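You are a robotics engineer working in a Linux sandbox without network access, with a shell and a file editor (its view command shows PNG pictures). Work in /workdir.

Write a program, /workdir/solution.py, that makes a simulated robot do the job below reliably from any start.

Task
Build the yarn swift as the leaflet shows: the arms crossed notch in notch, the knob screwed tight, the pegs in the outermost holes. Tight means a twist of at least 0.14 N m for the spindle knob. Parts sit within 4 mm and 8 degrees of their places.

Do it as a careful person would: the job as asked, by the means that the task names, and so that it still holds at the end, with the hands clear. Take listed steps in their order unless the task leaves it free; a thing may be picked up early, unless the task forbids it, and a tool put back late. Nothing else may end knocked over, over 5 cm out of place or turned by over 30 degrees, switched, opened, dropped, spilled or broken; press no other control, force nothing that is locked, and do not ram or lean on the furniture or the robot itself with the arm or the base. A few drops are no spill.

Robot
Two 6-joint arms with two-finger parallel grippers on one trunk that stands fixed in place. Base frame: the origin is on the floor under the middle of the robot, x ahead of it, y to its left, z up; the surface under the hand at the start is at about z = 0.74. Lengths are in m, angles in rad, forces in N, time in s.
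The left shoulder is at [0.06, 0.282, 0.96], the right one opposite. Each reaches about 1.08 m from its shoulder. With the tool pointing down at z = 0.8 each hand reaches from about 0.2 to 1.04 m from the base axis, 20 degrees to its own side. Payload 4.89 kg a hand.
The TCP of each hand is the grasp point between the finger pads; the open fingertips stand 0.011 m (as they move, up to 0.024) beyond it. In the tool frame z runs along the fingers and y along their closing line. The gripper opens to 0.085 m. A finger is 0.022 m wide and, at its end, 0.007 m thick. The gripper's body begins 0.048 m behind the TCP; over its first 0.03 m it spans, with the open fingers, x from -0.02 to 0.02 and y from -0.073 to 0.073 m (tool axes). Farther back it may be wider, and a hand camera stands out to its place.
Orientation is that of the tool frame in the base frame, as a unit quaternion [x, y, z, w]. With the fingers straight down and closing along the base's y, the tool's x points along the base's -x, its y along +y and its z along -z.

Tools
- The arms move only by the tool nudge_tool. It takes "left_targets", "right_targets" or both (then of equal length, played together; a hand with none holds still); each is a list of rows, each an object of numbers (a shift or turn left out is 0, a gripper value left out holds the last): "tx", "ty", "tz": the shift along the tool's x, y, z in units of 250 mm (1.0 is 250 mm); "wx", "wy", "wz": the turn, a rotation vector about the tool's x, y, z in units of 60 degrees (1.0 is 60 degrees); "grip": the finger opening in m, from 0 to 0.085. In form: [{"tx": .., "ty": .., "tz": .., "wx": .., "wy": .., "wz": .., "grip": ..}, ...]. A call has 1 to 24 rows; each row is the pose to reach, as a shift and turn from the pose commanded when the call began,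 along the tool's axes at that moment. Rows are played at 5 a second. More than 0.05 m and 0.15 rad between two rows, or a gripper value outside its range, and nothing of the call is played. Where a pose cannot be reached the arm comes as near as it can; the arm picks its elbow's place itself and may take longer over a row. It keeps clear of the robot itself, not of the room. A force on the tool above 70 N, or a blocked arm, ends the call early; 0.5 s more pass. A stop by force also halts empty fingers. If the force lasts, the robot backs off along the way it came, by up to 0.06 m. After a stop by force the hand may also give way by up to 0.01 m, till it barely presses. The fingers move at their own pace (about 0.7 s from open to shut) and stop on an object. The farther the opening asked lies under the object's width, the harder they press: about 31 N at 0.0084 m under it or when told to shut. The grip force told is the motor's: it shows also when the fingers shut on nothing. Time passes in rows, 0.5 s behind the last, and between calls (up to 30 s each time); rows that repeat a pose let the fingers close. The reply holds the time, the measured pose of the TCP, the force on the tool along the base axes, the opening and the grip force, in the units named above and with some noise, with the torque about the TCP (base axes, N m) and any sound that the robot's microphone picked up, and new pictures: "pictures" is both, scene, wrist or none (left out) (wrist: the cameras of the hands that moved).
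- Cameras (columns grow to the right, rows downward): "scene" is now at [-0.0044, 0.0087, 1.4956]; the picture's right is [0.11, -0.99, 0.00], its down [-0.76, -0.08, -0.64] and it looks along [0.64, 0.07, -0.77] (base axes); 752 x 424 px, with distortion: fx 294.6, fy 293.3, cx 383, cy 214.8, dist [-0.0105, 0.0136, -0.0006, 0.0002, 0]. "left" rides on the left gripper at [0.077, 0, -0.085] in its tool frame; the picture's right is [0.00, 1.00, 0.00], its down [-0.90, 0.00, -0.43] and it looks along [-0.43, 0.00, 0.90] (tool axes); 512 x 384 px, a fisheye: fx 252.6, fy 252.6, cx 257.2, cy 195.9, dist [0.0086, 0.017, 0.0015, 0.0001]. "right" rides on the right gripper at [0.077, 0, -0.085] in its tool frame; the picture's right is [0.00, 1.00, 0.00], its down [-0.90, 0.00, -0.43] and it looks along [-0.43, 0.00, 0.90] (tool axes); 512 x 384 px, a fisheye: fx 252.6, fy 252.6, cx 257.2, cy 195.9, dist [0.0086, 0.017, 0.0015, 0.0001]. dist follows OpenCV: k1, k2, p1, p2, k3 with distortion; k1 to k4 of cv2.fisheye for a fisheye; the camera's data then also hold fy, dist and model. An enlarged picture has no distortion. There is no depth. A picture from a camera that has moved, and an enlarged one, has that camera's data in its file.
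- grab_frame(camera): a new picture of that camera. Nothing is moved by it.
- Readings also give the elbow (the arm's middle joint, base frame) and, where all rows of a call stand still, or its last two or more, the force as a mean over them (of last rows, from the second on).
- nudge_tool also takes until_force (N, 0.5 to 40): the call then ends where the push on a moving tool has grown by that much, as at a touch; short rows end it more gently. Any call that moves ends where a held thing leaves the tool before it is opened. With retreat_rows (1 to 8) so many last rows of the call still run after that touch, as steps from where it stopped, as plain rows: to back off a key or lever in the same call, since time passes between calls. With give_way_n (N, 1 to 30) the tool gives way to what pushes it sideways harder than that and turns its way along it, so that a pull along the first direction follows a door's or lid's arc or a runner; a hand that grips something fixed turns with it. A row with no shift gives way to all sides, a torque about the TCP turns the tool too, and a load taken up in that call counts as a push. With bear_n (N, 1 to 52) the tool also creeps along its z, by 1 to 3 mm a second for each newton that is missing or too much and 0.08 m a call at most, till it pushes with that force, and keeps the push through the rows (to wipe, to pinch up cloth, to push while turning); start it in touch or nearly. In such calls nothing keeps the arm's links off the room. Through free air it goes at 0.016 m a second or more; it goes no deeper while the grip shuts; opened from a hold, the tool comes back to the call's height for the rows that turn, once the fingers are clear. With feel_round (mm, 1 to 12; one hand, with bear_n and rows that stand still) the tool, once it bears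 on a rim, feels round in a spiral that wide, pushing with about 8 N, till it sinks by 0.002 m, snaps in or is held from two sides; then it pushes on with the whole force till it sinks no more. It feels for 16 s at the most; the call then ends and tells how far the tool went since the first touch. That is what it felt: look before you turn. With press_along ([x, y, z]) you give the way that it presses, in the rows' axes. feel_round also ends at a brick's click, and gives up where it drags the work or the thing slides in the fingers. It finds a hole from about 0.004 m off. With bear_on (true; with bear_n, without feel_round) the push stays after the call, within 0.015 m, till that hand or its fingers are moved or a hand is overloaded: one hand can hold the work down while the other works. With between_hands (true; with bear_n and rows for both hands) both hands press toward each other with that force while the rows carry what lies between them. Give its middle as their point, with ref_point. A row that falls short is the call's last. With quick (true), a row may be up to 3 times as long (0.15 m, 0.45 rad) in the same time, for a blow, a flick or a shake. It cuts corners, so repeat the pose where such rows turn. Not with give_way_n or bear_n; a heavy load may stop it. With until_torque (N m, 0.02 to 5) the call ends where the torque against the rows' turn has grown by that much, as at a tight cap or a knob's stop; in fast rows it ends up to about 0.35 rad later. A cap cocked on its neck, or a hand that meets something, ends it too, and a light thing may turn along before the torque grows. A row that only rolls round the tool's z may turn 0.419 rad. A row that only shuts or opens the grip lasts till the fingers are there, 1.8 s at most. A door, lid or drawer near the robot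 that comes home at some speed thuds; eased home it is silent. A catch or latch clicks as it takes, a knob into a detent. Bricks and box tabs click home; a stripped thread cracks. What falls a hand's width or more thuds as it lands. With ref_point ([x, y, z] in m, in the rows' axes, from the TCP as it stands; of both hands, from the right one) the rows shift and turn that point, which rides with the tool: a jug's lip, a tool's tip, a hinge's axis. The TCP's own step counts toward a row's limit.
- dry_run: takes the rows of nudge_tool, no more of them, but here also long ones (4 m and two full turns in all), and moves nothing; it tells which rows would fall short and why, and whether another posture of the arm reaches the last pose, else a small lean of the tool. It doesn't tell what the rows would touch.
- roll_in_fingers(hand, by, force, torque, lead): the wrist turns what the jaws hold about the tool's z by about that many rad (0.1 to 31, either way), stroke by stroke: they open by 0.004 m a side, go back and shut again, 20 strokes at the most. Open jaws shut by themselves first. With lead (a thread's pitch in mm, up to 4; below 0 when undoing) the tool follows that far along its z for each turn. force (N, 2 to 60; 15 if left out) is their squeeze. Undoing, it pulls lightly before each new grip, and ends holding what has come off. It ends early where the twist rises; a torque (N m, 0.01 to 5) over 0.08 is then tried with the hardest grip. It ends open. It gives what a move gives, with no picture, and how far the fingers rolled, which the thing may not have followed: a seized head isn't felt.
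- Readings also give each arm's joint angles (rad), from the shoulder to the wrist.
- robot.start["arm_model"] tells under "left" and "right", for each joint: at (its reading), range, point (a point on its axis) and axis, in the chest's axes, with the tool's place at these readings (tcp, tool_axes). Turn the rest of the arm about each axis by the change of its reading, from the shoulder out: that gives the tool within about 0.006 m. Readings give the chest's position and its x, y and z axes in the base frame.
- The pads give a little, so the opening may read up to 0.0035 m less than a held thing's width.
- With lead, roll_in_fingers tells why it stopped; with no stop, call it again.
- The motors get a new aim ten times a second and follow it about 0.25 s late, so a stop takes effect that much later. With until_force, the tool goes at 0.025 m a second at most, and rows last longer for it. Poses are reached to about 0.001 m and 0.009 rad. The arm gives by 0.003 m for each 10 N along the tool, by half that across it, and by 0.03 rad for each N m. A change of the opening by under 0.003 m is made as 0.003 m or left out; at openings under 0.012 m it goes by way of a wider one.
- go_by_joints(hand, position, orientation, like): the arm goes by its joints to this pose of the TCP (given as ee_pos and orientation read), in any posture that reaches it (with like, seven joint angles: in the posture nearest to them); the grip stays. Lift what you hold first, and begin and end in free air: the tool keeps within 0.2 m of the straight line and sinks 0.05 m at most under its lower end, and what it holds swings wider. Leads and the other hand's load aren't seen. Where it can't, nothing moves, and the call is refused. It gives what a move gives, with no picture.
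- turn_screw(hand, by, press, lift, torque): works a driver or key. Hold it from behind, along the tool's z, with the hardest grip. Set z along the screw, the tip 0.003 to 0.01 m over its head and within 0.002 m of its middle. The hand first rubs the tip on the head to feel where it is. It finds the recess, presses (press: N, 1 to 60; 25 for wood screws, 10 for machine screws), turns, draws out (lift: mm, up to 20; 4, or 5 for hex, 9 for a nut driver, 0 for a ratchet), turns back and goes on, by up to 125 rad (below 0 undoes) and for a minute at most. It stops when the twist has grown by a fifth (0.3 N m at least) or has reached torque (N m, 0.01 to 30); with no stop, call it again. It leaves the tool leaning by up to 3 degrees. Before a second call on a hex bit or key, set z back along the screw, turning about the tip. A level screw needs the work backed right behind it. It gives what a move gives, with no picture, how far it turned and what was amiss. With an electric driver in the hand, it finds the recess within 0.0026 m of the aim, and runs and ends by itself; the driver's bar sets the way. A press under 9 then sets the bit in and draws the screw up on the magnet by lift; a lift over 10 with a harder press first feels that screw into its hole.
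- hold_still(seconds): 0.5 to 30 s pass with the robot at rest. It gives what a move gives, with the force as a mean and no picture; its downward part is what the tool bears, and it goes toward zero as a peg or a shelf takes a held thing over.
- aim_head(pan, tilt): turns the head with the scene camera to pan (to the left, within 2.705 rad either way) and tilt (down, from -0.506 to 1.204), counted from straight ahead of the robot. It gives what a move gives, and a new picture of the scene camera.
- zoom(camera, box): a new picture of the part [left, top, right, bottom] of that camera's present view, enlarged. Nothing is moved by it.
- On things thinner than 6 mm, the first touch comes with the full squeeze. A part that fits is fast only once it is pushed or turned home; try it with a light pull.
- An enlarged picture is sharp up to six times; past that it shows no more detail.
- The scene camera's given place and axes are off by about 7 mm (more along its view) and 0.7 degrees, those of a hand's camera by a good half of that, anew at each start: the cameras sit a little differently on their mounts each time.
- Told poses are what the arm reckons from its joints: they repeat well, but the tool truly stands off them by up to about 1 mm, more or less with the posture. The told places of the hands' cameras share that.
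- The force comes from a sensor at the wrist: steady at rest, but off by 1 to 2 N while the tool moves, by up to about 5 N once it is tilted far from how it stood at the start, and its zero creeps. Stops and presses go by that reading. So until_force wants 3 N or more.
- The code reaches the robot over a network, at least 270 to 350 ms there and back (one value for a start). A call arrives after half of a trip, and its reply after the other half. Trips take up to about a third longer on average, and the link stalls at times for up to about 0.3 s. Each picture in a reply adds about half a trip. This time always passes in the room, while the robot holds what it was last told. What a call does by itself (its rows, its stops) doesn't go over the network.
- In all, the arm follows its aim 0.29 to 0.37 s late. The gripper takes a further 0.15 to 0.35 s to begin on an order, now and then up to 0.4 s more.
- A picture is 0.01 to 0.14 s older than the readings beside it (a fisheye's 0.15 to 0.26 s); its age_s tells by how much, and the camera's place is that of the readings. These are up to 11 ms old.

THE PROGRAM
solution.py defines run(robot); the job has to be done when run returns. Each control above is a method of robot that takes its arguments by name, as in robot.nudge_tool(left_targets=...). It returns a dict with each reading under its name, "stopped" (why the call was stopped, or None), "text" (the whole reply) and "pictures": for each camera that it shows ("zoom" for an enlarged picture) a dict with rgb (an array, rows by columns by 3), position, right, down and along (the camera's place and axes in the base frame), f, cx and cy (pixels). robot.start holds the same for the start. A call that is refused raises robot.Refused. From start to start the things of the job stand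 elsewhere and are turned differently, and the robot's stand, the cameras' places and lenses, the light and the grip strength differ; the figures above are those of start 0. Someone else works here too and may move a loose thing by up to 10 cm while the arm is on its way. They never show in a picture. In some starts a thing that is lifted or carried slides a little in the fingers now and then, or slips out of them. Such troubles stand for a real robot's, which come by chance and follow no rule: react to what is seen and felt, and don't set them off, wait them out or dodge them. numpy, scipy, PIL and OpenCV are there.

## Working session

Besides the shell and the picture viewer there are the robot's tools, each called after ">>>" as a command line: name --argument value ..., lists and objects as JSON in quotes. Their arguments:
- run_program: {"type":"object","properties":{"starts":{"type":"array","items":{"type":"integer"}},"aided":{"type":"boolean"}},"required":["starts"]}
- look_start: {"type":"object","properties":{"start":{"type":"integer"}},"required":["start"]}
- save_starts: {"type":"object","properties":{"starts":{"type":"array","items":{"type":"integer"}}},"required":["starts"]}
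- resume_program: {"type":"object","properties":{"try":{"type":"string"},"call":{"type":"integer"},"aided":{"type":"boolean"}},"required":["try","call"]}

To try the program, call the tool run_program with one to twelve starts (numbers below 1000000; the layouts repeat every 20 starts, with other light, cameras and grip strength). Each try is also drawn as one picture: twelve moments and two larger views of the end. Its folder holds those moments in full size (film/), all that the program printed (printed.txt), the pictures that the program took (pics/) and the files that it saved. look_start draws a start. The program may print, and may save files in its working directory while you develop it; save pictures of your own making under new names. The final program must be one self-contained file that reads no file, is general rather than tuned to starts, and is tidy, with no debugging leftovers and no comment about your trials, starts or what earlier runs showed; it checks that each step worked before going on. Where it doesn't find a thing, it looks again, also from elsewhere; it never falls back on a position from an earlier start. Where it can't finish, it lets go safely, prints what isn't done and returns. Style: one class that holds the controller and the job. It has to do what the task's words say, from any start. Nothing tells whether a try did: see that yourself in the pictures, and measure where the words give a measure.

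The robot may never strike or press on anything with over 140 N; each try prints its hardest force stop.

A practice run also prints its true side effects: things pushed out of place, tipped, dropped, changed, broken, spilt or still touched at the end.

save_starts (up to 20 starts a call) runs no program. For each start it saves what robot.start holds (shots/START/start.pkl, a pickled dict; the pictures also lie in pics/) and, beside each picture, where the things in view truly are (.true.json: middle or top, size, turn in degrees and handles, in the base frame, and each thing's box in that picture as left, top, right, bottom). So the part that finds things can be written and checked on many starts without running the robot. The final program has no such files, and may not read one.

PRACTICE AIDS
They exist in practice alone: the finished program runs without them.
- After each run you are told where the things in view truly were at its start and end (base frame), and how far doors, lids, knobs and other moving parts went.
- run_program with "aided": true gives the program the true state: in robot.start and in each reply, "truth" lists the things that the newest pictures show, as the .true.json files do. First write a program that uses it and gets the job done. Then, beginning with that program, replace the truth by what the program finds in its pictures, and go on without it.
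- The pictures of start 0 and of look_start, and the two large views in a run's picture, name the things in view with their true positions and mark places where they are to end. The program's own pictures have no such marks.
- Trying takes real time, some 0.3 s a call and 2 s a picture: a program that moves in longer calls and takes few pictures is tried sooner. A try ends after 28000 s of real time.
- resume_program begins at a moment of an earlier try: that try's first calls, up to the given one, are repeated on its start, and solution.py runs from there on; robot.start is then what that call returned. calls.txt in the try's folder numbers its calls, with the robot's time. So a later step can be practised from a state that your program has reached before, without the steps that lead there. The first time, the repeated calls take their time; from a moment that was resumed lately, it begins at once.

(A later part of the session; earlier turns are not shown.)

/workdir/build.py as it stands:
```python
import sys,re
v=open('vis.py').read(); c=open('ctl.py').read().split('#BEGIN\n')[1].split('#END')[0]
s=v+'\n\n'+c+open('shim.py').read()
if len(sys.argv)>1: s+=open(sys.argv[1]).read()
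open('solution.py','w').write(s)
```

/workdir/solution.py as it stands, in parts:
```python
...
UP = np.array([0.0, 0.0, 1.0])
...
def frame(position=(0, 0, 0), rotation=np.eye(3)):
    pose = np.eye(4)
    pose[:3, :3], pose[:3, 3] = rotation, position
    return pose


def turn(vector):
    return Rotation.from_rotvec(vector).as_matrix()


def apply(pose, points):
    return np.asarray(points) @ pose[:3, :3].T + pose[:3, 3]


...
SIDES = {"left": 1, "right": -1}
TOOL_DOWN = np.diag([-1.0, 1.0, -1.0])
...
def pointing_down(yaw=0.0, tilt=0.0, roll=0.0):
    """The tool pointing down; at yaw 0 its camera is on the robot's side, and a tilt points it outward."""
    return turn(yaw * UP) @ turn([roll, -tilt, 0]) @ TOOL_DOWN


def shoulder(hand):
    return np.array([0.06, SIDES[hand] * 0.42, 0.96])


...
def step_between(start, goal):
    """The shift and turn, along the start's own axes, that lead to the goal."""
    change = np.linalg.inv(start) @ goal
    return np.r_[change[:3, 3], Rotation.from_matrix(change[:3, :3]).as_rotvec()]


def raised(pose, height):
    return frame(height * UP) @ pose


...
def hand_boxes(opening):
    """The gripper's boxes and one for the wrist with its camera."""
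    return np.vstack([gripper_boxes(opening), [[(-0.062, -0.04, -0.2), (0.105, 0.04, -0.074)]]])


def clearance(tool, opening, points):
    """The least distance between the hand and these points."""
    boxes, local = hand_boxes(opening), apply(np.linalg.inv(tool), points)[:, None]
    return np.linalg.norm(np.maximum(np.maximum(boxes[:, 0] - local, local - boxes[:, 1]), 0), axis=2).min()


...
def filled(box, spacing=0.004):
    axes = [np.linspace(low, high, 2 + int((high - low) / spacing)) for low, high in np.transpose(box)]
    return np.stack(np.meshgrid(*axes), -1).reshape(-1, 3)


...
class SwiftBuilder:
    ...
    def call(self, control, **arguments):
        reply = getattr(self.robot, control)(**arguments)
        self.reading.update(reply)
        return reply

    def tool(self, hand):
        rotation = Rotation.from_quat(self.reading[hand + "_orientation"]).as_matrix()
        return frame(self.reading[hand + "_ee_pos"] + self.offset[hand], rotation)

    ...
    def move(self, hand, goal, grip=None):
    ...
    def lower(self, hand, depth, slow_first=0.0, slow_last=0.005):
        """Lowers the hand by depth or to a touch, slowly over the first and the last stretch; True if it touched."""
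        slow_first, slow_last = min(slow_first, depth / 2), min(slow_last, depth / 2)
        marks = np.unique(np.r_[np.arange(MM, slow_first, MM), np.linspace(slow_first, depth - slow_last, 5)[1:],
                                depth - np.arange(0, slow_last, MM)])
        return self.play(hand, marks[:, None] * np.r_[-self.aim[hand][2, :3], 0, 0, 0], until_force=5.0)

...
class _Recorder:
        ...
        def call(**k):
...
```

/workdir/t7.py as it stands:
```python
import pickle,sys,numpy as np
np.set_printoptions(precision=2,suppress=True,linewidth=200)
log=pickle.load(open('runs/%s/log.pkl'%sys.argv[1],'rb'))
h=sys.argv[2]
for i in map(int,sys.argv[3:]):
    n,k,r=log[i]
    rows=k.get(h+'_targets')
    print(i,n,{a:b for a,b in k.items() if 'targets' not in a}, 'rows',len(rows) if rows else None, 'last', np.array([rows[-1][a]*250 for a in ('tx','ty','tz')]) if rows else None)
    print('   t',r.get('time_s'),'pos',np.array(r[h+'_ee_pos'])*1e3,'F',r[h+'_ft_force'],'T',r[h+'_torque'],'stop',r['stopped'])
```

```bash
cd /workdir && cat runs/010_start9/printed.txt | cut -c1-220 | head -230
```

```text
#1 spot <[766.22 -12.72 739.79] ax [0. 0.] h -0.0 s 0.78>
#16 mount [ -1.25  -0.97   1.71   4.79  -8.11  -0.32 759.57 -12.21 739.22] [0.18 0.16 0.15 0.22 0.19 0.19 0.19]
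#31 mount [  1.89  -1.35  -4.77  -0.23  -1.84  -0.55 759.71 -12.11 739.73] [0.04 0.2  0.12 0.11 0.12 0.1  0.09]
#34   checked column 0.93 <[624.8  306.9  743.72] ax [0. 0.] h -0.0 s 0.90>
#35   checked ring 0.77 <[621.14 406.95 744.05] ax [ 0. -0.] h -0.0 s 0.83>
#36   checked roller 0.73 <[791.44 408.2  743.99] ax [-0.  0.] h 0.0 s 0.87>
#37   checked peg 0.71 <[711.62 405.59 745.23] ax [-0.  0.] h 0.0 s 0.88>
#38   checked roller 0.69 <[794.68 318.12 744.27] ax [0. 0.] h -0.0 s 0.87>
#39   checked peg 0.66 <[714.99 315.2  745.1 ] ax [ 0. -0.] h -0.0 s 0.79>
#43   checked collar 0.79 <[ 644.9  -328.93  746.84] ax [-0.  0.] h -0.0 s 0.87>
#44   checked knob 0.76 <[ 573.7  -327.78  743.82] ax [ 0. -0.] h -0.0 s 0.86>
#45   checked peg 0.66 <[ 700.35 -296.38  744.75] ax [ 0. -0.] h 0.0 s 0.77>
#46   checked peg 0.63 <[ 700.56 -387.21  743.6 ] ax [-0. -0.] h -0.0 s 0.73>
#47   checked roller 0.63 <[ 761.89 -432.84  744.77] ax [-0.  0.] h 0.0 s 0.80>
#48   checked roller 0.61 <[ 805.09 -370.77  744.65] ax [-0.  0.] h -0.0 s 0.82>
#51   checked collar 0.47 <[561.81  -8.56 745.36] ax [-0.  0.] h 0.0 s 0.31>
#52   checked collar 0.43 <[615.79 -11.96 745.36] ax [-0.  0.] h 0.0 s 0.26>
#54 arm lower arm <[560.86  -9.18 752.37] ax [0. 0.] h 86.7 s 0.80>
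#55 arm upper arm <[610.68 -11.66 753.14] ax [ 0. -0.] h -93.3 s 0.87>
#56 arm upper arm <[526.36  -8.51 775.88] ax [ 0. -0.] h 68.0 s 0.09>
#56 stock [] 
  lower arm [560.86  -9.18 752.37] 0.80 
  upper arm [610.68 -11.66 753.14] 0.87 
  collar [ 644.9  -328.93  746.84] 0.87 
  knob [ 573.7  -327.78  743.82] 0.86 
  peg [ 700.35 -296.38  744.75] 0.77 
  peg [ 700.56 -387.21  743.6 ] 0.73 
  roller [ 761.89 -432.84  744.77] 0.80 
  roller [ 805.09 -370.77  744.65] 0.82 
  column [624.8  306.9  743.72] 0.90 
  ring [621.14 406.95 744.05] 0.83 
  roller [791.44 408.2  743.99] 0.87 
  peg [711.62 405.59 745.23] 0.88 
  roller [794.68 318.12 744.27] 0.87 
  peg [714.99 315.2  745.1 ] 0.79
#60   checked peg 0.48 <[552.41 172.92 744.78] ax [-0.  0.] h 0.0 s 0.30>
#61   checked peg 0.43 <[560.42 257.97 744.1 ] ax [-0.  0.] h 0.0 s 0.30>
#61 room column 0.0 0.0 12.00000000000001
#64 pick column <[624.97 306.84 744.39] ax [-0.  0.] h -0.0 s 0.96> [ 0.18 -0.06  0.67]
#67 gripped 0.04 [-0.6, 0.9, 1.1] [ 0.22 -0.04  0.18  4.   -2.    2.  ]
#70   free column <[777.73 -12.02 873.13] ax [-0.35  0.71] h -0.0 s 0.92> unswung <[777.71 -12.02 873.11] ax [0.78 1.01] h -0.0 s 0.91>
#70 in hand column <[777.71 -12.02 873.11] ax [0.78 1.01] h -0.0 s 0.91> change [-0.1  -0.02  0.01  0.04 -0.64 -0.  ] open 0.04
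#70 target tip <[759.73 -12.23 853.23] ax [0. 0.] h -0.0 s 0.90> [ 0.16 -0.02  0.02]
#72 inserted 0.09274606345577308 [0.1, 0.7, 1.2] [-0.09, 0.01, 0.0]
#75 sits column <[759.83 -12.45 761.49] ax [-1.54  0.06] h -90.0 s 0.83> [ 0.26 -0.24  0.28]
#77 room ring 0.0 0.0 12.00000000000001
#80 pick ring <[621.08 406.9  744.35] ax [-0. -0.] h -0.0 s 0.93> [-0.07 -0.05  0.3 ]
#83 gripped 0.048 [-0.1, 0.7, 0.7] [-0.28 -0.3  -0.17  4.   -2.    2.  ]
#86   free ring <[779.7  -12.19 872.91] ax [-3.94  1.85] h 0.0 s 0.94> unswung <[779.56 -12.18 873.08] ax [0.65 1.17] h 0.0 s 0.93>
#86 in hand ring <[779.56 -12.18 873.08] ax [0.65 1.17] h 0.0 s 0.93> change [-0.09 -0.25 -0.07 -0.05 -0.37 -0.  ] open 0.0475
#86 target tip <[759.64 -12.19 853.23] ax [-0.  0.] h -0.0 s 0.96> [0.08 0.02 0.01]
#88 inserted 0.3662505766788282 [-0.4, 1.2, 1.7] [-0.13, -0.04, 0.0]
#91 sits ring <[759.76 -12.71 806.63] ax [-2.02  0.38] h -90.0 s 0.74> [ 0.19 -0.5   0.42]
#94   checked collar 0.55 <[616.62 -12.41 745.56] ax [0. 0.] h 0.0 s 0.34>
#95   checked peg 0.45 <[ 490.05 -140.31  743.  ] ax [0. 0.] h 0.0 s 0.27>
#99 pick lower arm <[561.39  -8.99 752.29] ax [0. 0.] h 86.7 s 0.76> [ 0.53  0.19 -0.08]
#102 gripped 0.026 [0.1, 0.9, 1.4] [-0.08 -0.19 -0.13  1.45  1.37 -4.49]
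#105 in hand lower arm <[789.24 -11.84 872.96] ax [-8.07 12.06] h 90.2 s 0.88> change [ 0.36  0.1   0.38 -5.79  8.83  0.99] open 0.026
#105 target tip <[759.91 -12.17 853.22] ax [-0.  0.] h -0.0 s 0.84> [0.34 0.04 0.  ]
#107 inserted 0.261345255968104 [0.1, 0.9, 1.7] [-0.11, 0.03, 0.0]
#110 sits lower arm <[760.27 -12.15 816.13] ax [ 1.77 11.42] h -89.8 s 0.79> [0.71 0.06 1.92]
#113   checked collar 0.46 <[614.32 -12.14 744.52] ax [0. 0.] h 0.0 s 0.30>
#117 pick upper arm <[611.27 -12.   752.31] ax [0. 0.] h -93.4 s 0.99> [ 0.59 -0.34 -0.83]
#120 gripped 0.026 [-0.2, 0.7, 0.8] [-0.37 -0.14  0.29  2.83 -0.08  0.86]
#123 in hand upper arm <[759.32  16.93 873.2 ] ax [-2.61 -0.03] h 0.2 s 0.85> change [-0.16 -0.25  0.08  2.62 -2.93 -2.2 ] open 0.026
#123 target tip <[759.67 -12.41 853.23] ax [-0.  0.] h 0.0 s 0.89> [ 0.1  -0.2   0.01]
#123 lower <[760.3  -12.94 814.39] ax [ 1.94 -1.37] h -89.7 s 0.84>
#125 inserted 0.37525539481830794 [-0.1, 1.4, 1.6] [-0.17, 0.02, 0.0]
#128 sits upper arm <[759.24 -12.14 815.69] ax [-10.59   0.1 ] h 0.3 s 0.72> [-0.32  0.07  1.47]
#131 room collar 0.0 0.0 12.00000000000001
#134 pick collar <[ 644.08 -328.96  745.45] ax [-0.  0.] h -0.0 s 0.83> [-0.82 -0.02 -1.39]
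#137 gripped 0.0271 [-1.0, -0.5, 0.9] [ 0.18 -0.04 -0.12  0.    0.    2.  ]
#140   free collar <[774.64 -12.37 872.72] ax [-4.17  1.71] h -0.0 s 0.89> unswung <[774.46 -12.37 872.92] ax [0.88 1.24] h -0.0 s 0.89>
#140 in hand collar <[774.46 -12.37 872.92] ax [0.88 1.24] h -0.0 s 0.89> change [ 0.01 -0.08 -0.33 -0.03 -0.15 -0.  ] open 0.0271
#140 target tip <[759.58 -12.21 853.22] ax [-0.  0.] h -0.0 s 0.76> [0.01 0.01 0.01]
#142 inserted 19.807142400330658 [-0.4, -1.1, -0.1] [0.16, -0.04, -0.01]
#145   free collar <[773.84 -12.08 872.36] ax [0.69 3.73] h -0.1 s 0.87> unswung <[773.84 -12.07 872.36] ax [0.53 1.39] h -0.1 s 0.87>
#145 in hand collar <[773.84 -12.07 872.36] ax [0.53 1.39] h -0.1 s 0.87> change [ 0.17  0.   -0.26 -0.08  0.01 -0.  ] open 0.0271
#145 target tip <[759.62 -11.81 853.22] ax [-0.  0.] h -0.0 s 0.78> [0.06 0.41 0.  ]
#147 inserted 7.745920149866636 [-0.9, -0.9, 0.1] [0.17, -0.13, -0.01]
#150 sits collar <[759.54 -12.24 832.97] ax [-1.3   2.66] h -89.7 s 0.72> [-0.03 -0.03  0.76]
#152 room knob 0.0 0.0 7.213057626356267
#155 pick knob <[ 573.62 -327.99  744.54] ax [ 0. -0.] h -0.0 s 0.93> [-0.08 -0.2   0.72]
#158 gripped 0.0352 [-1.4, -0.8, 4.4] [ 0.02  0.59 -0.69  0.    2.    2.  ]
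#161   free knob <[777.16 -11.94 873.58] ax [-2.87 -3.34] h -0.1 s 0.75> unswung <[777.09 -12.   873.63] ax [-0.84  1.52] h -0.1 s 0.78>
#161 in hand knob <[777.09 -12.   873.63] ax [-0.84  1.52] h -0.1 s 0.78> change [ 0.05  0.53 -0.12  0.24 -0.27 -0.  ] open 0.0352
#161 target tip <[759.61 -12.08 853.22] ax [0. 0.] h -0.0 s 0.65> [0.04 0.13 0.01]
#163 inserted 0.5141356740109293 [-1.2, -0.6, 1.0] [0.16, -0.13, 0.0]
#166 sits knob <[759.82 -11.95 848.46] ax [-3.27 -0.48] h -89.7 s 0.87> [0.26 0.26 0.25]
#168 knob <[759.76 -11.92 848.88] ax [-2.08  0.69] h 0.0 s 0.89>
#171 TEXT roll_in_fingers fingers rolled: 17.977 | strokes: 7
#171 rolled 107.7148096914191 None
#172 TEXT roll_in_fingers fingers rolled: 15.708 | strokes: 6
#172 rolled 105.01480969141919 None
#173 TEXT roll_in_fingers fingers rolled: 4.049 | strokes: 4 | stopped: the twist at the wrist rose to the torque asked for
#173 rolled 105.51480969141936 the twist at the wrist rose to the torque asked for
#175 twist 0.19
#176 twist 0.18000000000000002
#177 twist 0.2
#180 sits knob <[759.81 -12.13 841.24] ax [-0.79 -1.99] h -0.0 s 0.88> [0.24 0.09 0.53]
#182 foot <[ 701.31 -104.75  739.21] ax [-0.  0.] h -0.0 s 0.24>
#182 cross <[759.48 -12.74 814.62] ax [ 0. -0.] h 0.3 s 0.78>
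#184 room peg 0.0 0.0 12.00000000000001
#187 pick peg <[ 699.81 -386.81  746.35] ax [-0.  0.] h -0.0 s 0.79> [-0.75  0.4   2.75]
#190 gripped 0.012 [-1.1, -1.1, 1.1] [-0.29 -0.19  0.24 -2.    2.    2.  ]
#194   free peg <[ 770.46 -178.35  852.32] ax [-0.19  1.98] h 0.0 s 0.72> unswung <[ 770.47 -178.32  852.29] ax [0.12 1.32] h 0.0 s 0.72>
#194 in hand peg <[ 770.47 -178.32  852.29] ax [0.12 1.32] h 0.0 s 0.72> change [ 0.27 -0.33 -0.15 -0.29 -0.07 -0.  ] open 0.012
#194 target arm end <[ 761.   -177.82  832.21] ax [-0.  0.] h -89.8 s 0.92> [ 0.65 -0.61 -0.  ]
#196 inserted -0.9206914965289581 [0.0, -0.7, 0.7] [0.11, -0.01, 0.01]
#198 sits peg <[ 761.07 -177.42  816.04] ax [-0.19  3.41] h -89.5 s 0.78> [ 0.08 -0.21 -0.18]
#201 room peg 0.0 0.5 12.00000000000001
#204 pick peg <[ 700.27 -296.98  745.76] ax [0. 0.] h 0.0 s 0.69> [-0.07 -0.61  1.01]
#207 gripped 0.012 [-0.8, 0.8, -1.5] [-0.11  0.18 -0.07  0.    2.76  0.  ]
#211   free peg <[934.69 -10.82 852.96] ax [17.68 -0.1 ] h -0.1 s 0.65> unswung <[934.34 -10.96 853.59] ax [0.72 2.3 ] h -0.1 s 0.66>
#211 in hand peg <[934.34 -10.96 853.59] ax [0.72 2.3 ] h -0.1 s 0.66> change [0.32 0.13 0.73 0.16 0.08 0.  ] open 0.012
#211 target arm end <[924.2  -11.34 832.19] ax [0. 0.] h 0.4 s 0.87> [-0.36 -0.55 -0.02]
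#213 inserted -0.9247977076548564 [-0.3, 1.0, -1.7] [-0.1, -0.21, -0.08]
#216 sits peg <[924.5  -10.77 814.91] ax [4.95 1.22] h 0.3 s 0.66> [-0.07  0.57 -1.31]
#219 room peg 0.0 0.0 12.00000000000001
#222 pick peg <[714.64 315.58 746.47] ax [0. 0.] h -0.0 s 0.81> [-0.35  0.38  1.37]
#225 gripped 0.012 [0.8, 1.2, 0.4] [-0.12  0.02  0.37  0.    2.    4.  ]
#229   free peg <[604.26 -12.63 848.34] ax [31.83  2.5 ] h -0.0 s 0.73> unswung <[603.44 -12.61 851.8 ] ax [0.15 1.15] h 0.0 s 0.61>
#229 in hand peg <[603.44 -12.61 851.8 ] ax [0.15 1.15] h 0.0 s 0.61> change [ 0.2  -0.02  0.24 -0.41  0.13  0.  ] open 0.012
#229 target arm end <[594.48 -13.67 832.22] ax [-0.  0.] h -179.7 s 0.87> [-0.09 -0.59  0.01]
#231 inserted -0.9109714325674645 [0.4, 0.4, 0.9] [-0.08, 0.11, 0.0]
#234 sits peg <[594.57 -13.28 815.85] ax [-0.03  1.2 ] h -179.5 s 0.81> [ 0.    0.39 -0.36]
#236 room peg 0.0 0.0 12.00000000000001
#239 pick peg <[711.42 405.26 745.85] ax [-0.  0.] h 0.0 s 0.82> [-0.19 -0.32  0.62]
#242 gripped 0.012 [0.8, 1.1, 0.4] [-0.53  0.63 -0.44  0.   -4.    4.  ]
#246   free peg <[767.31 152.71 852.24] ax [1.89 4.63] h -0.0 s 0.67> unswung <[767.34 152.8  852.34] ax [0.44 1.69] h -0.0 s 0.66>
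#246 in hand peg <[767.34 152.8  852.34] ax [0.44 1.69] h -0.0 s 0.66> change [ 0.16  0.55  0.09 -0.4  -0.03 -0.  ] open 0.012
#246 target arm end <[758.31 151.95 832.22] ax [ 0. -0.] h 90.4 s 0.83> [ 0.2  -0.83  0.01]
#248 inserted -1.0721227288891244 [0.7, 1.7, 0.2] [-0.22, 0.12, 0.0]
#251 sits peg <[758.28 152.33 816.36] ax [-0.58  1.62] h 90.4 s 0.71> [-0.02 -0.46  0.14]
#253 foot <[758.91 -12.97 739.19] ax [0. 0.] h -0.0 s 0.40>
#253 cross <[758.98 -12.99 814.55] ax [ 0. -0.] h 0.5 s 0.73>
#255 room roller 0.0 0.0 12.00000000000001
#258 pick roller <[791.28 408.31 744.67] ax [-0.  0.] h -0.0 s 0.89> [-0.16  0.11  0.67]
#261 gripped 0.0316 [0.6, 0.8, 0.9] [ 0.02 -0.42 -0.44  0.   -4.    4.  ]
#264   free roller <[772.37 152.44 923.74] ax [-0.25 -3.2 ] h -0.0 s 0.89> unswung <[772.36 152.35 923.67] ax [ 1.17 -0.24] h -0.0 s 0.88>
#264 in hand roller <[772.36 152.35 923.67] ax [ 1.17 -0.24] h -0.0 s 0.88> change [-0.12 -0.16 -0.1   1.91 -0.5   0.  ] open 0.0316
#264 target peg <[758.04 152.18 816.21] ax [-1.47  1.86] h 90.5 s 0.69> [-0.28 -0.44 -0.01]
#266 inserted -1.3448089142609199 [0.3, 1.3, 0.3] [-0.16, 0.09, -0.01]
#269 sits roller <[757.33 152.94 838.65] ax [-0.82  1.76] h 90.5 s 0.82> [-0.71  0.16  0.44]
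#271 room roller 0.0 0.0 12.00000000000001
#274 pick roller <[794.48 318.59 744.68] ax [-0.  0.] h -0.0 s 0.89> [-0.19  0.48  0.41]
#277 gripped 0.0316 [0.6, 0.4, 0.5] [-0.78 -0.1  -0.52  0.   -2.    4.  ]
#280   free roller <[608.89 -13.19 924.05] ax [0.45 7.07] h 0.0 s 0.89> unswung <[608.87 -13.08 924.05] ax [0.97 3.28] h 0.0 s 0.90>
#280 in hand roller <[608.87 -13.08 924.05] ax [0.97 3.28] h 0.0 s 0.90> change [-0.14 -0.2   0.37 -1.98 -0.27 -0.  ] open 0.0316
#280 target peg <[594.47 -13.74 816.2 ] ax [-2.    1.31] h -179.5 s 0.76> [-0.28  0.12 -0.01]
#282 inserted -1.3646769041325557 [0.8, 1.0, 0.5] [-0.14, 0.16, 0.0]
#285 sits roller <[594.02 -13.45 838.68] ax [-1.52  1.89] h -179.5 s 0.83> [-0.56  0.29  0.47]
#288 room roller 14.999999999999998 0.5 11.738200612200878
#291 pick roller <[ 806.8  -368.76  745.37] ax [-0.  0.] h -0.0 s 0.05> [1.71 2.02 0.72]
Trouble with the roller: the roller is not where it was
#291 TROUBLE
#295   checked roller 0.68 <[ 770.15 -308.49  744.34] ax [-0.  0.] h -0.0 s 0.79>
#297 foot <[ 700.64 -110.63  739.21] ax [-0.  0.] h -0.0 s 0.23>
#297 cross <[758.92 -12.74 814.96] ax [ 0. -0.] h 0.5 s 0.63>
#299 sits roller <[924.81 -14.8  841.75] ax [-0.07 -3.01] h 0.5 s 0.15> [ 0.25 -3.96  3.53]
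#301 room roller 0.0 0.5 12.00000000000001
#304 pick roller <[ 761.1  -433.    744.65] ax [-0.  0.] h -0.0 s 0.91> [-0.78 -0.16 -0.13]
#307 gripped 0.0295 [-0.4, 0.9, -2.0] [-0.12  0.1   0.29 -0.49 -3.05 -1.94]
#310   free roller <[939.68 -10.42 923.79] ax [-11.36   1.24] h -0.0 s 0.91> unswung <[939.61 -10.4  923.68] ax [0.72 1.26] h -0.0 s 0.83>
#310 in hand roller <[939.61 -10.4  923.68] ax [0.72 1.26] h -0.0 s 0.83> change [ 0.06 -0.03 -0.46 -0.05 -0.16 -0.  ] open 0.0295
#310 target peg <[922.96 -10.39 816.2 ] ax [4.72 1.8 ] h 0.5 s 0.64> [-1.18  0.61 -0.01]
#312 inserted -0.932344866117929 [-0.4, 0.7, -0.6] [-0.06, -0.13, -0.05]
#315 sits roller <[923.09  -9.84 838.08] ax [1.97 1.67] h 0.6 s 0.81> [-1.47  0.54 -0.13]
#317 room roller 0.0 0.0 12.00000000000001
#320 pick roller <[ 770.22 -308.49  744.62] ax [-0.  0.] h -0.0 s 0.89> [0.07 0.01 0.28]
#323 gripped 0.0295 [-0.3, -0.9, 0.8] [-0.38  0.39 -0.3  -2.    4.   -2.  ]
#326   free roller <[ 777.31 -177.37  923.84] ax [-2.64  8.12] h -0.1 s 0.86> unswung <[ 777.26 -177.24  923.93] ax [-3.33  3.17] h -0.1 s 0.83>
#326 in hand roller <[ 777.26 -177.24  923.93] ax [-3.33  3.17] h -0.1 s 0.83> change [-0.16  0.16  0.11 -1.26 -0.01  0.  ] open 0.0293
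#326 target peg <[ 761.53 -177.61  816.21] ax [-3.32  1.67] h -89.4 s 0.59> [-0.16 -0.26 -0.  ]
#328 inserted -0.4891928094854503 [-0.3, -0.7, 1.3] [0.06, -0.03, 0.01]
#331 sits roller <[ 761.36 -177.83  838.99] ax [-0.63  0.84] h -89.3 s 0.84> [-0.17 -0.63  0.78]
The swift is built.
real 1456 cpu 62
```

View /workdir/start0/pics/000_scene.png

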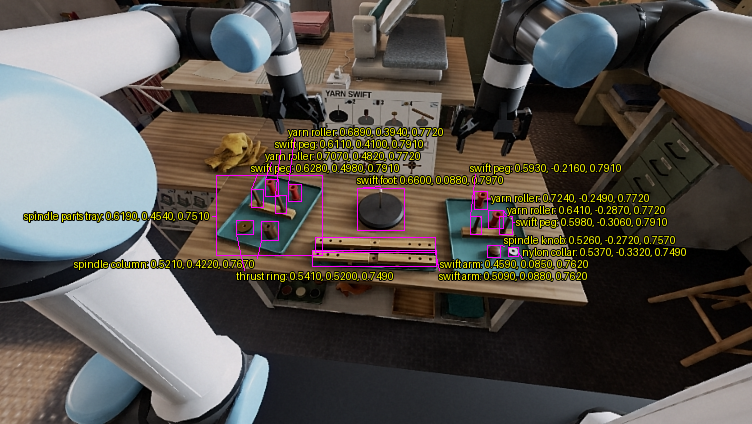

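```bash
cd /workdir && grep -n "inserted\|in hand peg\|target arm end\|Trouble\|Stopped" runs/010_start3/printed.txt | cut -c1-200 | tail -24; grep -n "inserted\|in hand peg\|target arm end\|Trouble\|Stopped" runs/009_start8/printed.txt | cut -c1-200 | tail -24; python3 t7.py 010_start3 right 227 229 230 | cut -c1-250
```

```text
121:#228 in hand peg <[885.74  89.16 849.06] ax [56.08  9.03] h -0.1 s 0.77> change [ 1.79 -0.17 -4.42 -5.76 56.47 -0.79] open 0.012
122:#228 target arm end <[874.2   88.12 832.87] ax [ 0. -0.] h 0.3 s 0.91> [-0.02 -1.44  0.01]
123:#230 inserted 4.816287342078729 [-0.2, -0.5, 2.4] [0.06, -0.06, 0.06]
129:#245 in hand peg <[883.81  88.43 853.66] ax [-1.39 -0.94] h -0.2 s 0.59> change [-0.04 -0.    0.55 -0.33  0.09  0.  ] open 0.012
130:#245 target arm end <[873.69  87.64 832.89] ax [-0. -0.] h 0.1 s 0.61> [-0.54 -0.48  0.02]
131:#247 inserted 12.085268442220576 [-0.2, -0.5, 2.3] [0.05, -0.01, 0.04]
133:#251 in hand peg <[881.53  87.91 853.48] ax [31.42  7.12] h -0.2 s 0.66> change [-2.43 -0.22  0.62 -8.14 28.55 -0.05] open 0.012
134:#251 target arm end <[873.43  87.51 832.88] ax [ 0. -0.] h -0.1 s 0.65> [-0.79 -0.13  0.01]
135:#253 inserted 12.320615708558691 [-1.2, -0.5, 2.3] [0.06, 0.05, 0.05]
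137:#257 in hand peg <[882.47  86.63 851.23] ax [71.86  3.13] h -0.1 s 0.69> change [-1.98  0.05 -1.66 -1.86 74.5   0.28] open 0.012
138:#257 target arm end <[873.62  86.36 832.88] ax [ 0. -0.] h -0.1 s 0.68> [-0.6  -1.14  0.01]
139:#259 inserted 12.152928229280935 [-1.5, -0.3, 1.3] [0.03, 0.07, 0.07]
140:Trouble with the peg: the peg does not go home
149:#283 in hand peg <[884.47  85.91 854.44] ax [-0.85  3.6 ] h -0.1 s 0.55> change [ 0.15 -0.19  0.67 -0.29  0.08  0.  ] open 0.012
150:#283 target arm end <[873.34  85.71 832.88] ax [ 0. -0.] h -0.6 s 0.63> [-0.87 -0.55  0.01]
151:#285 inserted 11.868556630174165 [-1.6, -0.6, 2.3] [0.07, 0.02, 0.04]
153:#289 in hand peg <[882.68  85.44 853.88] ax [-0.4   3.47] h -0.1 s 0.55> change [-1.57 -0.09  1.14  0.05  0.23  0.  ] open 0.012
154:#289 target arm end <[873.77  85.17 832.88] ax [-0. -0.] h -0.7 s 0.63> [-0.43 -0.53  0.01]
155:#291 inserted 23.21525619034692 [0.3, -0.4, 3.3] [0.04, -0.11, 0.05]
157:#295 in hand peg <[888.66  85.   852.19] ax [-58.84  11.86] h 0.0 s 0.66> change [  4.49  -0.26  -0.2   -8.57 -58.59   0.71] open 0.012
158:#295 target arm end <[873.3   83.58 832.88] ax [-0. -0.] h -1.0 s 0.62> [-0.89 -1.57  0.01]
159:#297 inserted 21.959079846260554 [1.2, 0.1, 4.2] [0.01, -0.05, 0.04]
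160:Trouble with the peg: the peg does not go home
175:Stopped: no loose peg is to be seen. Not done: pegs, rollers.
157:#320 target arm end <[923.91  36.43 832.49] ax [-0.  0.] h -0.4 s 0.87> [-0.57 -0.48  0.02]
158:#322 inserted 4.051591549262268 [1.3, -0.9, -0.1] [0.16, 0.13, 0.03]
159:Trouble with the peg: the peg does not go home
167:#346 in hand peg <[933.92  35.58 851.66] ax [19.83  3.5 ] h 0.1 s 0.70> change [ 0.34  0.2  -0.54 -1.13 19.03  0.04] open 0.0115
168:#346 target arm end <[923.59  35.52 832.49] ax [-0.  0.] h -0.6 s 0.90> [-0.88 -0.63  0.03]
169:#348 inserted 6.8278174163710625 [2.6, -1.0, 2.8] [0.17, 0.0, 0.04]
170:#352 in hand peg <[934.05  35.2  851.89] ax [13.73  1.36] h 0.1 s 0.70> change [ 0.31  0.08 -0.56  0.49 10.97  0.02] open 0.0115
171:#352 target arm end <[923.8   34.97 832.48] ax [-0.  0.] h -0.8 s 0.86> [-0.66 -0.54  0.01]
172:#354 inserted 3.324919146575067 [1.1, -0.7, 0.0] [0.1, 0.15, 0.04]
173:#358 in hand peg <[935.06  35.42 852.81] ax [-0.09 -0.27] h 0.1 s 0.74> change [ 0.42  0.03 -0.39  0.62  1.5  -0.  ] open 0.0115
174:#358 target arm end <[924.15  34.48 832.49] ax [-0.  0.] h -1.0 s 0.88> [-0.29 -0.48  0.02]
175:#360 inserted 5.60720762499034 [2.3, -0.9, 3.2] [0.15, 0.02, 0.04]
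176:Trouble with the peg: the peg does not go home
184:#384 in hand peg <[934.23  34.45 850.67] ax [21.98  5.29] h 0.0 s 0.70> change [ 0.75  0.15 -1.1  -3.83 20.25  0.02] open 0.0115
185:#384 target arm end <[923.49  34.14 832.49] ax [-0.  0.] h -1.2 s 0.89> [-0.95 -0.57  0.02]
186:#386 inserted 6.158778815825716 [2.3, -0.8, 2.5] [0.09, -0.14, 0.0]
187:#390 in hand peg <[934.22  34.69 849.1 ] ax [ 6.21 -2.47] h -0.0 s 0.70> change [ 0.33  0.15 -2.98  1.86  4.01  0.  ] open 0.0115
188:#390 target arm end <[923.62  34.13 832.49] ax [-0.  0.] h -1.1 s 0.88> [-0.81  0.01  0.02]
189:#392 inserted 6.676988428268582 [0.7, -0.6, 3.2] [0.12, 0.1, 0.01]
190:#396 in hand peg <[933.85  34.48 851.9 ] ax [ 9.96 -2.1 ] h 0.0 s 0.71> change [ 0.19  0.   -0.42 -0.14  6.51 -0.02] open 0.0115
191:#396 target arm end <[923.84  33.65 832.49] ax [-0.  0.] h -1.1 s 0.87> [-0.59 -0.47  0.02]
192:#398 inserted 4.1033826567576925 [1.1, -0.9, -0.1] [0.13, 0.06, 0.04]
193:Trouble with the peg: the peg does not go home
198:Stopped: the peg could not be put on. Not done: pegs, rollers.
227 nudge_tool {} rows None last None
   t 651.8 pos [ 660.  -310.7 1019.2] F [-0.9, 0.2, 0.5] T [-0.04, -0.13, -0.01] stop None
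229 nudge_tool {} rows None last None
   t 655.1 pos [ 660.1 -310.6 1019.1] F [-0.4, -0.2, 0.6] T [0.03, -0.06, 0.0] stop None
230 nudge_tool {'until_force': 5.0} rows None last None
   t 659.8 pos [ 659.9 -310.7 1019.2] F [-0.6, -0.1, 0.8] T [0.02, -0.09, 0.0] stop stopped in row 18 (left hand): the force on the tool changed by as much as was asked; the commanded pose now lies on the row's line, as far along as the tool got
```

```bash
cd /workdir && cp solution.py tmp/solution_010.py && cat > x3.py <<'EOF'
def run(robot):
    rec=_Recorder(robot); b=SwiftBuilder(rec)
    def bearing(hand,p):
        w=np.array(p)-shoulder(hand); return np.arctan2(w[1],w[0])+SIDES[hand]*np.arcsin(0.134/np.hypot(*w[:2]))
    def show(tag):
        print(tag, *["\n   %s pos %s j %s F %s elbow %s"%(h,np.array(b.reading[h+"_ee_pos"])*1e3,np.array(b.reading[h+"_joint angles"]),b.reading[h+"_ft_force"],b.reading[h+"_elbow"]) for h in SIDES])
    P=np.array([0.62,0.0,1.04])
    b.move("left",frame((0.55,0.4,1.1),pointing_down()))
    az=bearing("right",P); print("az",az)
    def present(spin,tilt): return frame(P,turn(az*UP)@turn([0,-tilt,0])@turn(spin*UP)@TOOL_DOWN)
    for spin,wa,wb,offs in ((0,0.021,0.044,[(0,0,0.04),(0,0,0.025)]),(np.pi/2,0.018,0.038,[(0,0.12,0.013),(0,0.07,0.013)]),(-np.pi/2,0.045,0.052,[(0,0,0.03),(0,0,0.015)])):
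        try:
            b.move("right",present(spin,0),wa); b.move("right",present(spin,np.pi/2)); show("presented %.1f"%spin)
            for off in offs:
                for dy in ((0,np.pi/2) if spin==0 else (np.pi/2,) if spin>0 else (0,)):
                    for sgn in ((1,) if spin<=0 else (1,-1)):
                        yaw=az+dy*(-sgn if spin>0 else -1)
                        R=turn(az*UP)
                        goal=frame(P+R@(np.array(off)*[1,sgn,1]),pointing_down(yaw))
                        pts=np.vstack([apply(b.tool("right"),filled(x)) for x in hand_boxes(wa)])
                        c=clearance(goal,wb,pts)
                        print("try",spin,off,sgn,np.degrees(yaw),"model clearance",c*1e3)
                        if c<0.002: continue
                        try:
                            b.move("left",raised(goal,0.1),wb)
                            b.move("left",raised(goal,0.04))
                            t=b.lower("left",0.04)
                            print("   touched",t,"short",step_between(goal,b.tool("left"))*1e3)
                            show("   at")
                            if off==offs[-1]: b.call("grab_frame",camera="scene")
                        except b.troubles as e:
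                            print("   trouble",e, step_between(goal,b.tool("left"))*1e3)
                        b.move("left",raised(b.tool("left"),0.1))
            b.move("left",frame((0.55,0.4,1.15),pointing_down()))
            b.move("right",present(spin,0))
        except b.troubles as e:
            print("TROUBLE",e); show("")
EOF
python3 build.py x3.py && python3 -c "import ast;ast.parse(open('solution.py').read())"
```

```text
(no output)
```

```bash
cd /workdir && sed -n 128,182p runs/009_start8/printed.txt | cut -c1-200; sed -n 116,126p runs/010_start3/printed.txt | cut -c1-200; python3 t7.py 009_start8 left 345 347 348 349 350 351 353 354 | cut -c1-180
```

```text
#256 cross <[758.86  36.95 814.4 ] ax [ 0. -0.] h -0.0 s 0.83>
#258 sits peg <[924.92  34.86 817.26] ax [ 6.05 -2.45] h -0.0 s 0.10> [ 0.45 -3.06  0.79]
#260 room peg 0.0 0.4 12.00000000000001
#263 pick peg <[726.78 433.57 746.78] ax [-0.  0.] h 0.0 s 0.72> [-0.03 -0.25  1.17]
#266 gripped 0.0119 [1.4, -1.2, -0.5] [ 0.02 -0.08  0.29  0.79  1.29  3.92]
#270 in hand peg <[934.14  38.03 850.85] ax [14.67  0.45] h 0.1 s 0.72> change [ 0.42 -0.16 -0.63 -0.6  15.28 -0.  ] open 0.0119
#270 target arm end <[923.71  37.96 832.51] ax [-0.  0.] h -0.1 s 0.88> [-0.77  0.04  0.04]
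#272 inserted 7.837023473389437 [1.3, -0.9, 2.7] [0.15, 0.16, 0.04]
#276 in hand peg <[934.07  38.19 851.82] ax [13.69 -0.09] h 0.1 s 0.72> change [ 0.03 -0.   -0.28 -0.22  9.8  -0.  ] open 0.0119
#276 target arm end <[923.73  37.75 832.49] ax [-0.  0.] h 0.0 s 0.90> [-0.74 -0.21  0.02]
#278 inserted 7.230047431582731 [1.3, -1.5, 2.8] [0.22, 0.07, 0.06]
#282 in hand peg <[933.62  37.87 852.52] ax [ 6.41 -0.75] h 0.1 s 0.73> change [ 0.09 -0.02 -0.15 -0.45  1.72 -0.  ] open 0.0119
#282 target arm end <[923.56  37.28 832.49] ax [-0.  0.] h -0.0 s 0.87> [-0.92 -0.48  0.03]
#284 inserted 6.22245153419676 [2.3, -1.0, 2.9] [0.15, 0.03, 0.03]
Trouble with the peg: the peg does not go home
#284 TROUBLE
#294 foot <[758.81  37.24 739.44] ax [ 0. -0.] h -0.0 s 0.45>
#294 cross <[758.57  36.89 814.54] ax [ 0. -0.] h -0.3 s 0.82>
#296 sits peg <[926.61  34.57 817.3 ] ax [3.66 2.1 ] h -0.3 s 0.09> [ 2.14 -2.7   0.84]
#298 room peg 0.0 0.4 12.00000000000001
#301 pick peg <[726.47 434.16 746.77] ax [-0.  0.] h -0.0 s 0.72> [-0.33  0.33  1.16]
#304 gripped 0.0115 [1.2, -1.2, -0.1] [ 0.3  -0.27 -0.06  0.79  3.25  3.92]
#308 in hand peg <[934.14  36.96 850.87] ax [18.39  0.11] h 0.1 s 0.72> change [ 0.52 -0.23 -0.9   0.64 17.78  0.01] open 0.0115
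#308 target arm end <[923.88  36.93 832.5 ] ax [-0.  0.] h -0.3 s 0.87> [-0.59 -0.34  0.03]
#310 inserted 6.230938482065018 [2.8, -1.0, 2.7] [0.15, 0.07, 0.04]
#314 in hand peg <[934.67  36.94 852.14] ax [10.65 -0.18] h 0.1 s 0.72> change [ 0.28 -0.05 -0.52 -1.19  9.45 -0.01] open 0.0115
#314 target arm end <[923.69  36.91 832.5 ] ax [-0.  0.] h -0.2 s 0.89> [-0.79 -0.01  0.03]
#316 inserted 5.8887112564960375 [2.8, -0.7, 2.7] [0.12, -0.02, 0.02]
#320 in hand peg <[933.8   37.37 851.7 ] ax [ 3.13 -0.29] h 0.1 s 0.72> change [ 0.25 -0.02 -0.21 -0.36  1.69 -0.  ] open 0.0115
#320 target arm end <[923.91  36.43 832.49] ax [-0.  0.] h -0.4 s 0.87> [-0.57 -0.48  0.02]
#322 inserted 4.051591549262268 [1.3, -0.9, -0.1] [0.16, 0.13, 0.03]
Trouble with the peg: the peg does not go home
#322 TROUBLE
#332 foot <[758.91  37.21 739.44] ax [0. 0.] h -0.0 s 0.44>
#332 cross <[758.59  36.67 814.59] ax [ 0. -0.] h -0.6 s 0.84>
#334 sits peg <[924.6   33.85 817.17] ax [6.92 1.7 ] h -0.6 s 0.09> [ 0.13 -2.29  0.7 ]
#336 room peg 0.0 0.4 12.00000000000001
#339 pick peg <[726.45 434.77 746.4 ] ax [-0.  0.] h 0.0 s 0.72> [-0.35  0.95  0.79]
#342 gripped 0.0115 [1.3, -1.3, 0.6] [ 0.51  0.21 -0.   -1.17  1.29  4.32]
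#346 in hand peg <[933.92  35.58 851.66] ax [19.83  3.5 ] h 0.1 s 0.70> change [ 0.34  0.2  -0.54 -1.13 19.03  0.04] open 0.0115
#346 target arm end <[923.59  35.52 832.49] ax [-0.  0.] h -0.6 s 0.90> [-0.88 -0.63  0.03]
#348 inserted 6.8278174163710625 [2.6, -1.0, 2.8] [0.17, 0.0, 0.04]
#352 in hand peg <[934.05  35.2  851.89] ax [13.73  1.36] h 0.1 s 0.70> change [ 0.31  0.08 -0.56  0.49 10.97  0.02] open 0.0115
#352 target arm end <[923.8   34.97 832.48] ax [-0.  0.] h -0.8 s 0.86> [-0.66 -0.54  0.01]
#354 inserted 3.324919146575067 [1.1, -0.7, 0.0] [0.1, 0.15, 0.04]
#358 in hand peg <[935.06  35.42 852.81] ax [-0.09 -0.27] h 0.1 s 0.74> change [ 0.42  0.03 -0.39  0.62  1.5  -0.  ] open 0.0115
#358 target arm end <[924.15  34.48 832.49] ax [-0.  0.] h -1.0 s 0.88> [-0.29 -0.48  0.02]
#360 inserted 5.60720762499034 [2.3, -0.9, 3.2] [0.15, 0.02, 0.04]
Trouble with the peg: the peg does not go home
#360 TROUBLE
#370 foot <[758.97  37.1  739.44] ax [0. 0.] h -0.0 s 0.45>
#370 cross <[758.65  36.39 814.27] ax [ 0. -0.] h -1.1 s 0.85>
#372 sits peg <[924.87  32.74 817.15] ax [6.08 6.11] h -1.1 s 0.09> [ 0.43 -1.97  0.68]
#374 room peg 0.0 0.4 12.00000000000001
#377 pick peg <[725.82 434.82 746.78] ax [-0.  0.] h 0.0 s 0.72> [-0.98  0.99  1.17]
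#215 sits peg <[544.51  87.21 816.95] ax [-1.55 -0.72] h -179.7 s 0.84> [ 0.29 -0.53  0.08]
#218 room peg 0.0 0.2 12.00000000000001
#221 pick peg <[668.22 399.12 745.97] ax [-0. -0.] h -0.0 s 0.77> [ 0.34 -0.07  0.56]
#224 gripped 0.012 [-0.4, -0.3, 0.2] [ 0.05 -0.08 -0.58  5.97 -0.33 -0.6 ]
#228   free peg <[885.74  89.16 849.06] ax [56.08  9.03] h -0.1 s 0.77> unswung <[883.82  89.1  853.83] ax [-0.26  3.88] h -0.0 s 0.60>
#228 in hand peg <[885.74  89.16 849.06] ax [56.08  9.03] h -0.1 s 0.77> change [ 1.79 -0.17 -4.42 -5.76 56.47 -0.79] open 0.012
#228 target arm end <[874.2   88.12 832.87] ax [ 0. -0.] h 0.3 s 0.91> [-0.02 -1.44  0.01]
#230 inserted 4.816287342078729 [-0.2, -0.5, 2.4] [0.06, -0.06, 0.06]
#233 sits peg <[874.02  86.35 825.65] ax [ -1.84 -13.55] h -0.2 s 0.24> [-0.21 -1.77  8.78]
#235 room peg 0.0 0.2 12.00000000000001
#238 pick peg <[662.33 488.93 745.81] ax [-0.  0.] h -0.0 s 0.80> [ 0.33 -0.65  0.59]
345 nudge_tool {} rows 4 last [23.99  0.2  58.76]
   t 905.4 pos [929.6  35.  934.7] F [1.1, -0.9, 0.3] T [0.15, 0.17, 0.04] stop None
347 nudge_tool {} rows 2 last [17.61 -0.69 10.39]
   t 908.8 pos [917.6  35.2 918.3] F [1.1, -1.1, 0.5] T [0.17, 0.17, 0.06] stop None
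348 nudge_tool {'until_force': 5.0} rows 18 last [ 8.12 -0.08 18.3 ]
   t 912.6 pos [918.   34.3 906.2] F [2.6, -1.0, 2.8] T [0.17, 0.0, 0.04] stop stopped in row 15 (left hand): the force on the tool changed by as much as was asked; the commanded p
349 nudge_tool {} rows 5 last [-37.81   0.37 -85.18]
   t 914.7 pos [917.3  34.7 998.4] F [1.1, -1.2, -0.2] T [0.17, 0.13, 0.03] stop None
350 nudge_tool {} rows 2 last [-9.91 -0.2   3.86]
   t 916.1 pos [928.   34.5 998.5] F [0.6, -0.9, -0.2] T [0.11, 0.07, 0.04] stop None
351 nudge_tool {} rows 4 last [25.75 -0.19 58.1 ]
   t 918.0 pos [928.   34.4 935.4] F [0.7, -1.1, 0.6] T [0.16, 0.15, 0.05] stop None
353 nudge_tool {} rows 2 last [17.16 -0.52 10.44]
   t 920.1 pos [915.8  34.1 919.1] F [1.5, -0.9, 0.2] T [0.15, 0.18, 0.05] stop None
354 nudge_tool {'until_force': 5.0} rows 18 last [ 8.32 -0.07 18.2 ]
   t 924.4 pos [917.2  33.8 903.2] F [1.1, -0.7, 0.0] T [0.1, 0.15, 0.04] stop stopped in row 17 (left hand): the force on the tool changed by as much as was asked; the commanded p
```

>>> run_program --starts '[0]'

```text
start 0: the program ran to its end; ended at 109 s after 35 calls; force stops 0; side effects: none; picture: runs/011_start0/film.png
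truly, at the start (base frame, m): swift foot middle [0.66, 0.088, 0.797], turned -90.0 degrees; spindle column middle [0.521, 0.422, 0.767], turned -101.0 degrees; thrust ring middle [0.541, 0.52, 0.749], turned -101.0 degrees; nylon collar middle [0.537, -0.332, 0.749], turned -180.0 degrees; swift arm middle [0.459, 0.085, 0.762], turned -87.0 degrees; swift arm middle [0.509, 0.088, 0.762], turned -87.0 degrees; swift peg middle [0.628, 0.498, 0.791], turned -101.0 degrees; yarn roller middle [0.707, 0.482, 0.772], turned -101.0 degrees; swift peg middle [0.611, 0.41, 0.791], turned -101.0 degrees; yarn roller middle [0.689, 0.394, 0.772], turned -101.0 degrees; swift peg middle [0.593, -0.216, 0.791], turned -87.0 degrees; yarn roller middle [0.724, -0.249, 0.772], turned 9.0 degrees; swift peg middle [0.598, -0.306, 0.791], turned -87.0 degrees; yarn roller middle [0.641, -0.287, 0.772], turned -86.0 degrees; spindle knob middle [0.526, -0.272, 0.757], turned -40.0 degrees; spindle parts tray middle [0.619, 0.454, 0.751], turned -101.0 degrees
truly, at the end (base frame, m): swift foot middle [0.66, 0.088, 0.797], turned -90.0 degrees; spindle column middle [0.521, 0.422, 0.767], turned -101.0 degrees; thrust ring middle [0.541, 0.52, 0.749], turned -101.0 degrees; nylon collar middle [0.537, -0.332, 0.749], turned -180.0 degrees; swift arm middle [0.459, 0.085, 0.762], turned -87.0 degrees; swift arm middle [0.509, 0.088, 0.762], turned -87.0 degrees; swift peg middle [0.628, 0.498, 0.791], turned -101.0 degrees; yarn roller middle [0.707, 0.482, 0.772], turned -101.0 degrees; swift peg middle [0.611, 0.41, 0.791], turned -101.0 degrees; yarn roller middle [0.689, 0.394, 0.772], turned -101.0 degrees; swift peg middle [0.593, -0.216, 0.791], turned -87.0 degrees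; yarn roller middle [0.724, -0.249, 0.772], turned 9.0 degrees; swift peg middle [0.598, -0.306, 0.791], turned -87.0 degrees; yarn roller middle [0.641, -0.287, 0.772], turned -86.0 degrees; spindle knob middle [0.526, -0.272, 0.757], turned -40.0 degrees; swift arm tray middle [0.484, 0.087, 0.746], turned -87.0 degrees
ow 10 (row 10: joint 6 at its end (1 is at the shoulder); short by 0.005 m and 0.14 rad)
#28 resync [ -30.63    0.62    0.5     5.84   -6.07 -715.32] [ 636.6  -35.7 1152.5]
   trouble the left arm fell short of a pose [ -30.63    0.62  -99.5     5.84   -6.07 -715.32]
#29 TEXT nudge_tool left hand out of reach, approached as far as the arm can: row 4 (row 4: joint 3, 6 at its end (1 is at the shoulder); short by 0.004 m and 0.0 rad)
#30 TEXT nudge_tool left hand out of reach, approached as far as the arm can: row 2 (row 2: joint 6 at its end (1 is at the shoulder); short by 0.01 m and 0.07 rad)
#30 resync [  202.84   -83.44   -48.56     2.27     0.19 -1370.47] [ 634.   -33.2 1248.1]
TROUBLE the left arm fell short of a pose
 
   left pos [ 634.   -33.2 1248.1] j [ 0.49  0.79  0.    0.16  0.95  1.58 -3.06] F [-0.2, -0.4, 0.7] elbow [0.323, 0.2732, 1.26] 
   right pos [ 620.1    0.6 1040.3] j [ 0.45  0.68  0.    1.99  4.25  1.57 -1.57] F [1.7, 3.6, -3.5] elbow [0.2982, -0.2972, 1.2901]
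#32 TEXT nudge_tool right hand out of reach, approached as far as the arm can: row 10 (row 10: the arm would meet the other arm; short by 0.0 m and 0.122 rad)
#32 resync [   0.27   -0.09   -0.4     1.93 -492.77 -496.24] [ 619.8    0.2 1040.4]
presented -1.6 
   left pos [ 633.9  -33.2 1248.2] j [ 0.49  0.79  0.    0.15  0.95  1.58 -3.06] F [-0.5, -0.4, 0.5] elbow [0.3229, 0.273, 1.2599] 
   right pos [ 619.7   -0.5 1039.6] j [0.45 0.68 0.   1.99 4.25 1.58 1.57] F [1.5, 3.6, -3.1] elbow [0.299, -0.296, 1.2888]
try -1.5707963267948966 (0, 0, 0.03) 1 25.83373190620327 model clearance 5.883188913714064
#34 TEXT nudge_tool left hand out of reach, approached as far as the arm can: row 2 (row 2: joint 6 at its end (1 is at the shoulder); short by 0.003 m and 0.07 rad)
#34 resync [   18.51    -5.92   -38.74     9.32    -8.99 -1133.81] [ 633.2  -35.  1247.8]
   trouble the left arm fell short of a pose [    3.37   -37.25  -177.8      8.81   -15.99 -2277.83]
#35 TEXT nudge_tool left hand out of reach, approached as far as the arm can: row 1 (row 1: joint 3, 6 at its end (1 is at the shoulder); short by 0.009 m and 0.0 rad)
#35 resync [-1.38  0.94 93.69  5.56  7.   -2.01] [ 632.2  -34.1 1254.1]
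TROUBLE the left arm fell short of a pose
 
   left pos [ 632.2  -34.1 1254.1] j [ 0.49  0.84  0.    0.03  0.88  1.59 -3.06] F [-0.1, -0.8, 0.0] elbow [0.336, 0.264, 1.2438] 
   right pos [ 619.8   -0.6 1039.6] j [0.45 0.68 0.   1.99 4.25 1.58 1.57] F [1.6, 3.6, -3.1] elbow [0.299, -0.296, 1.2888]
```

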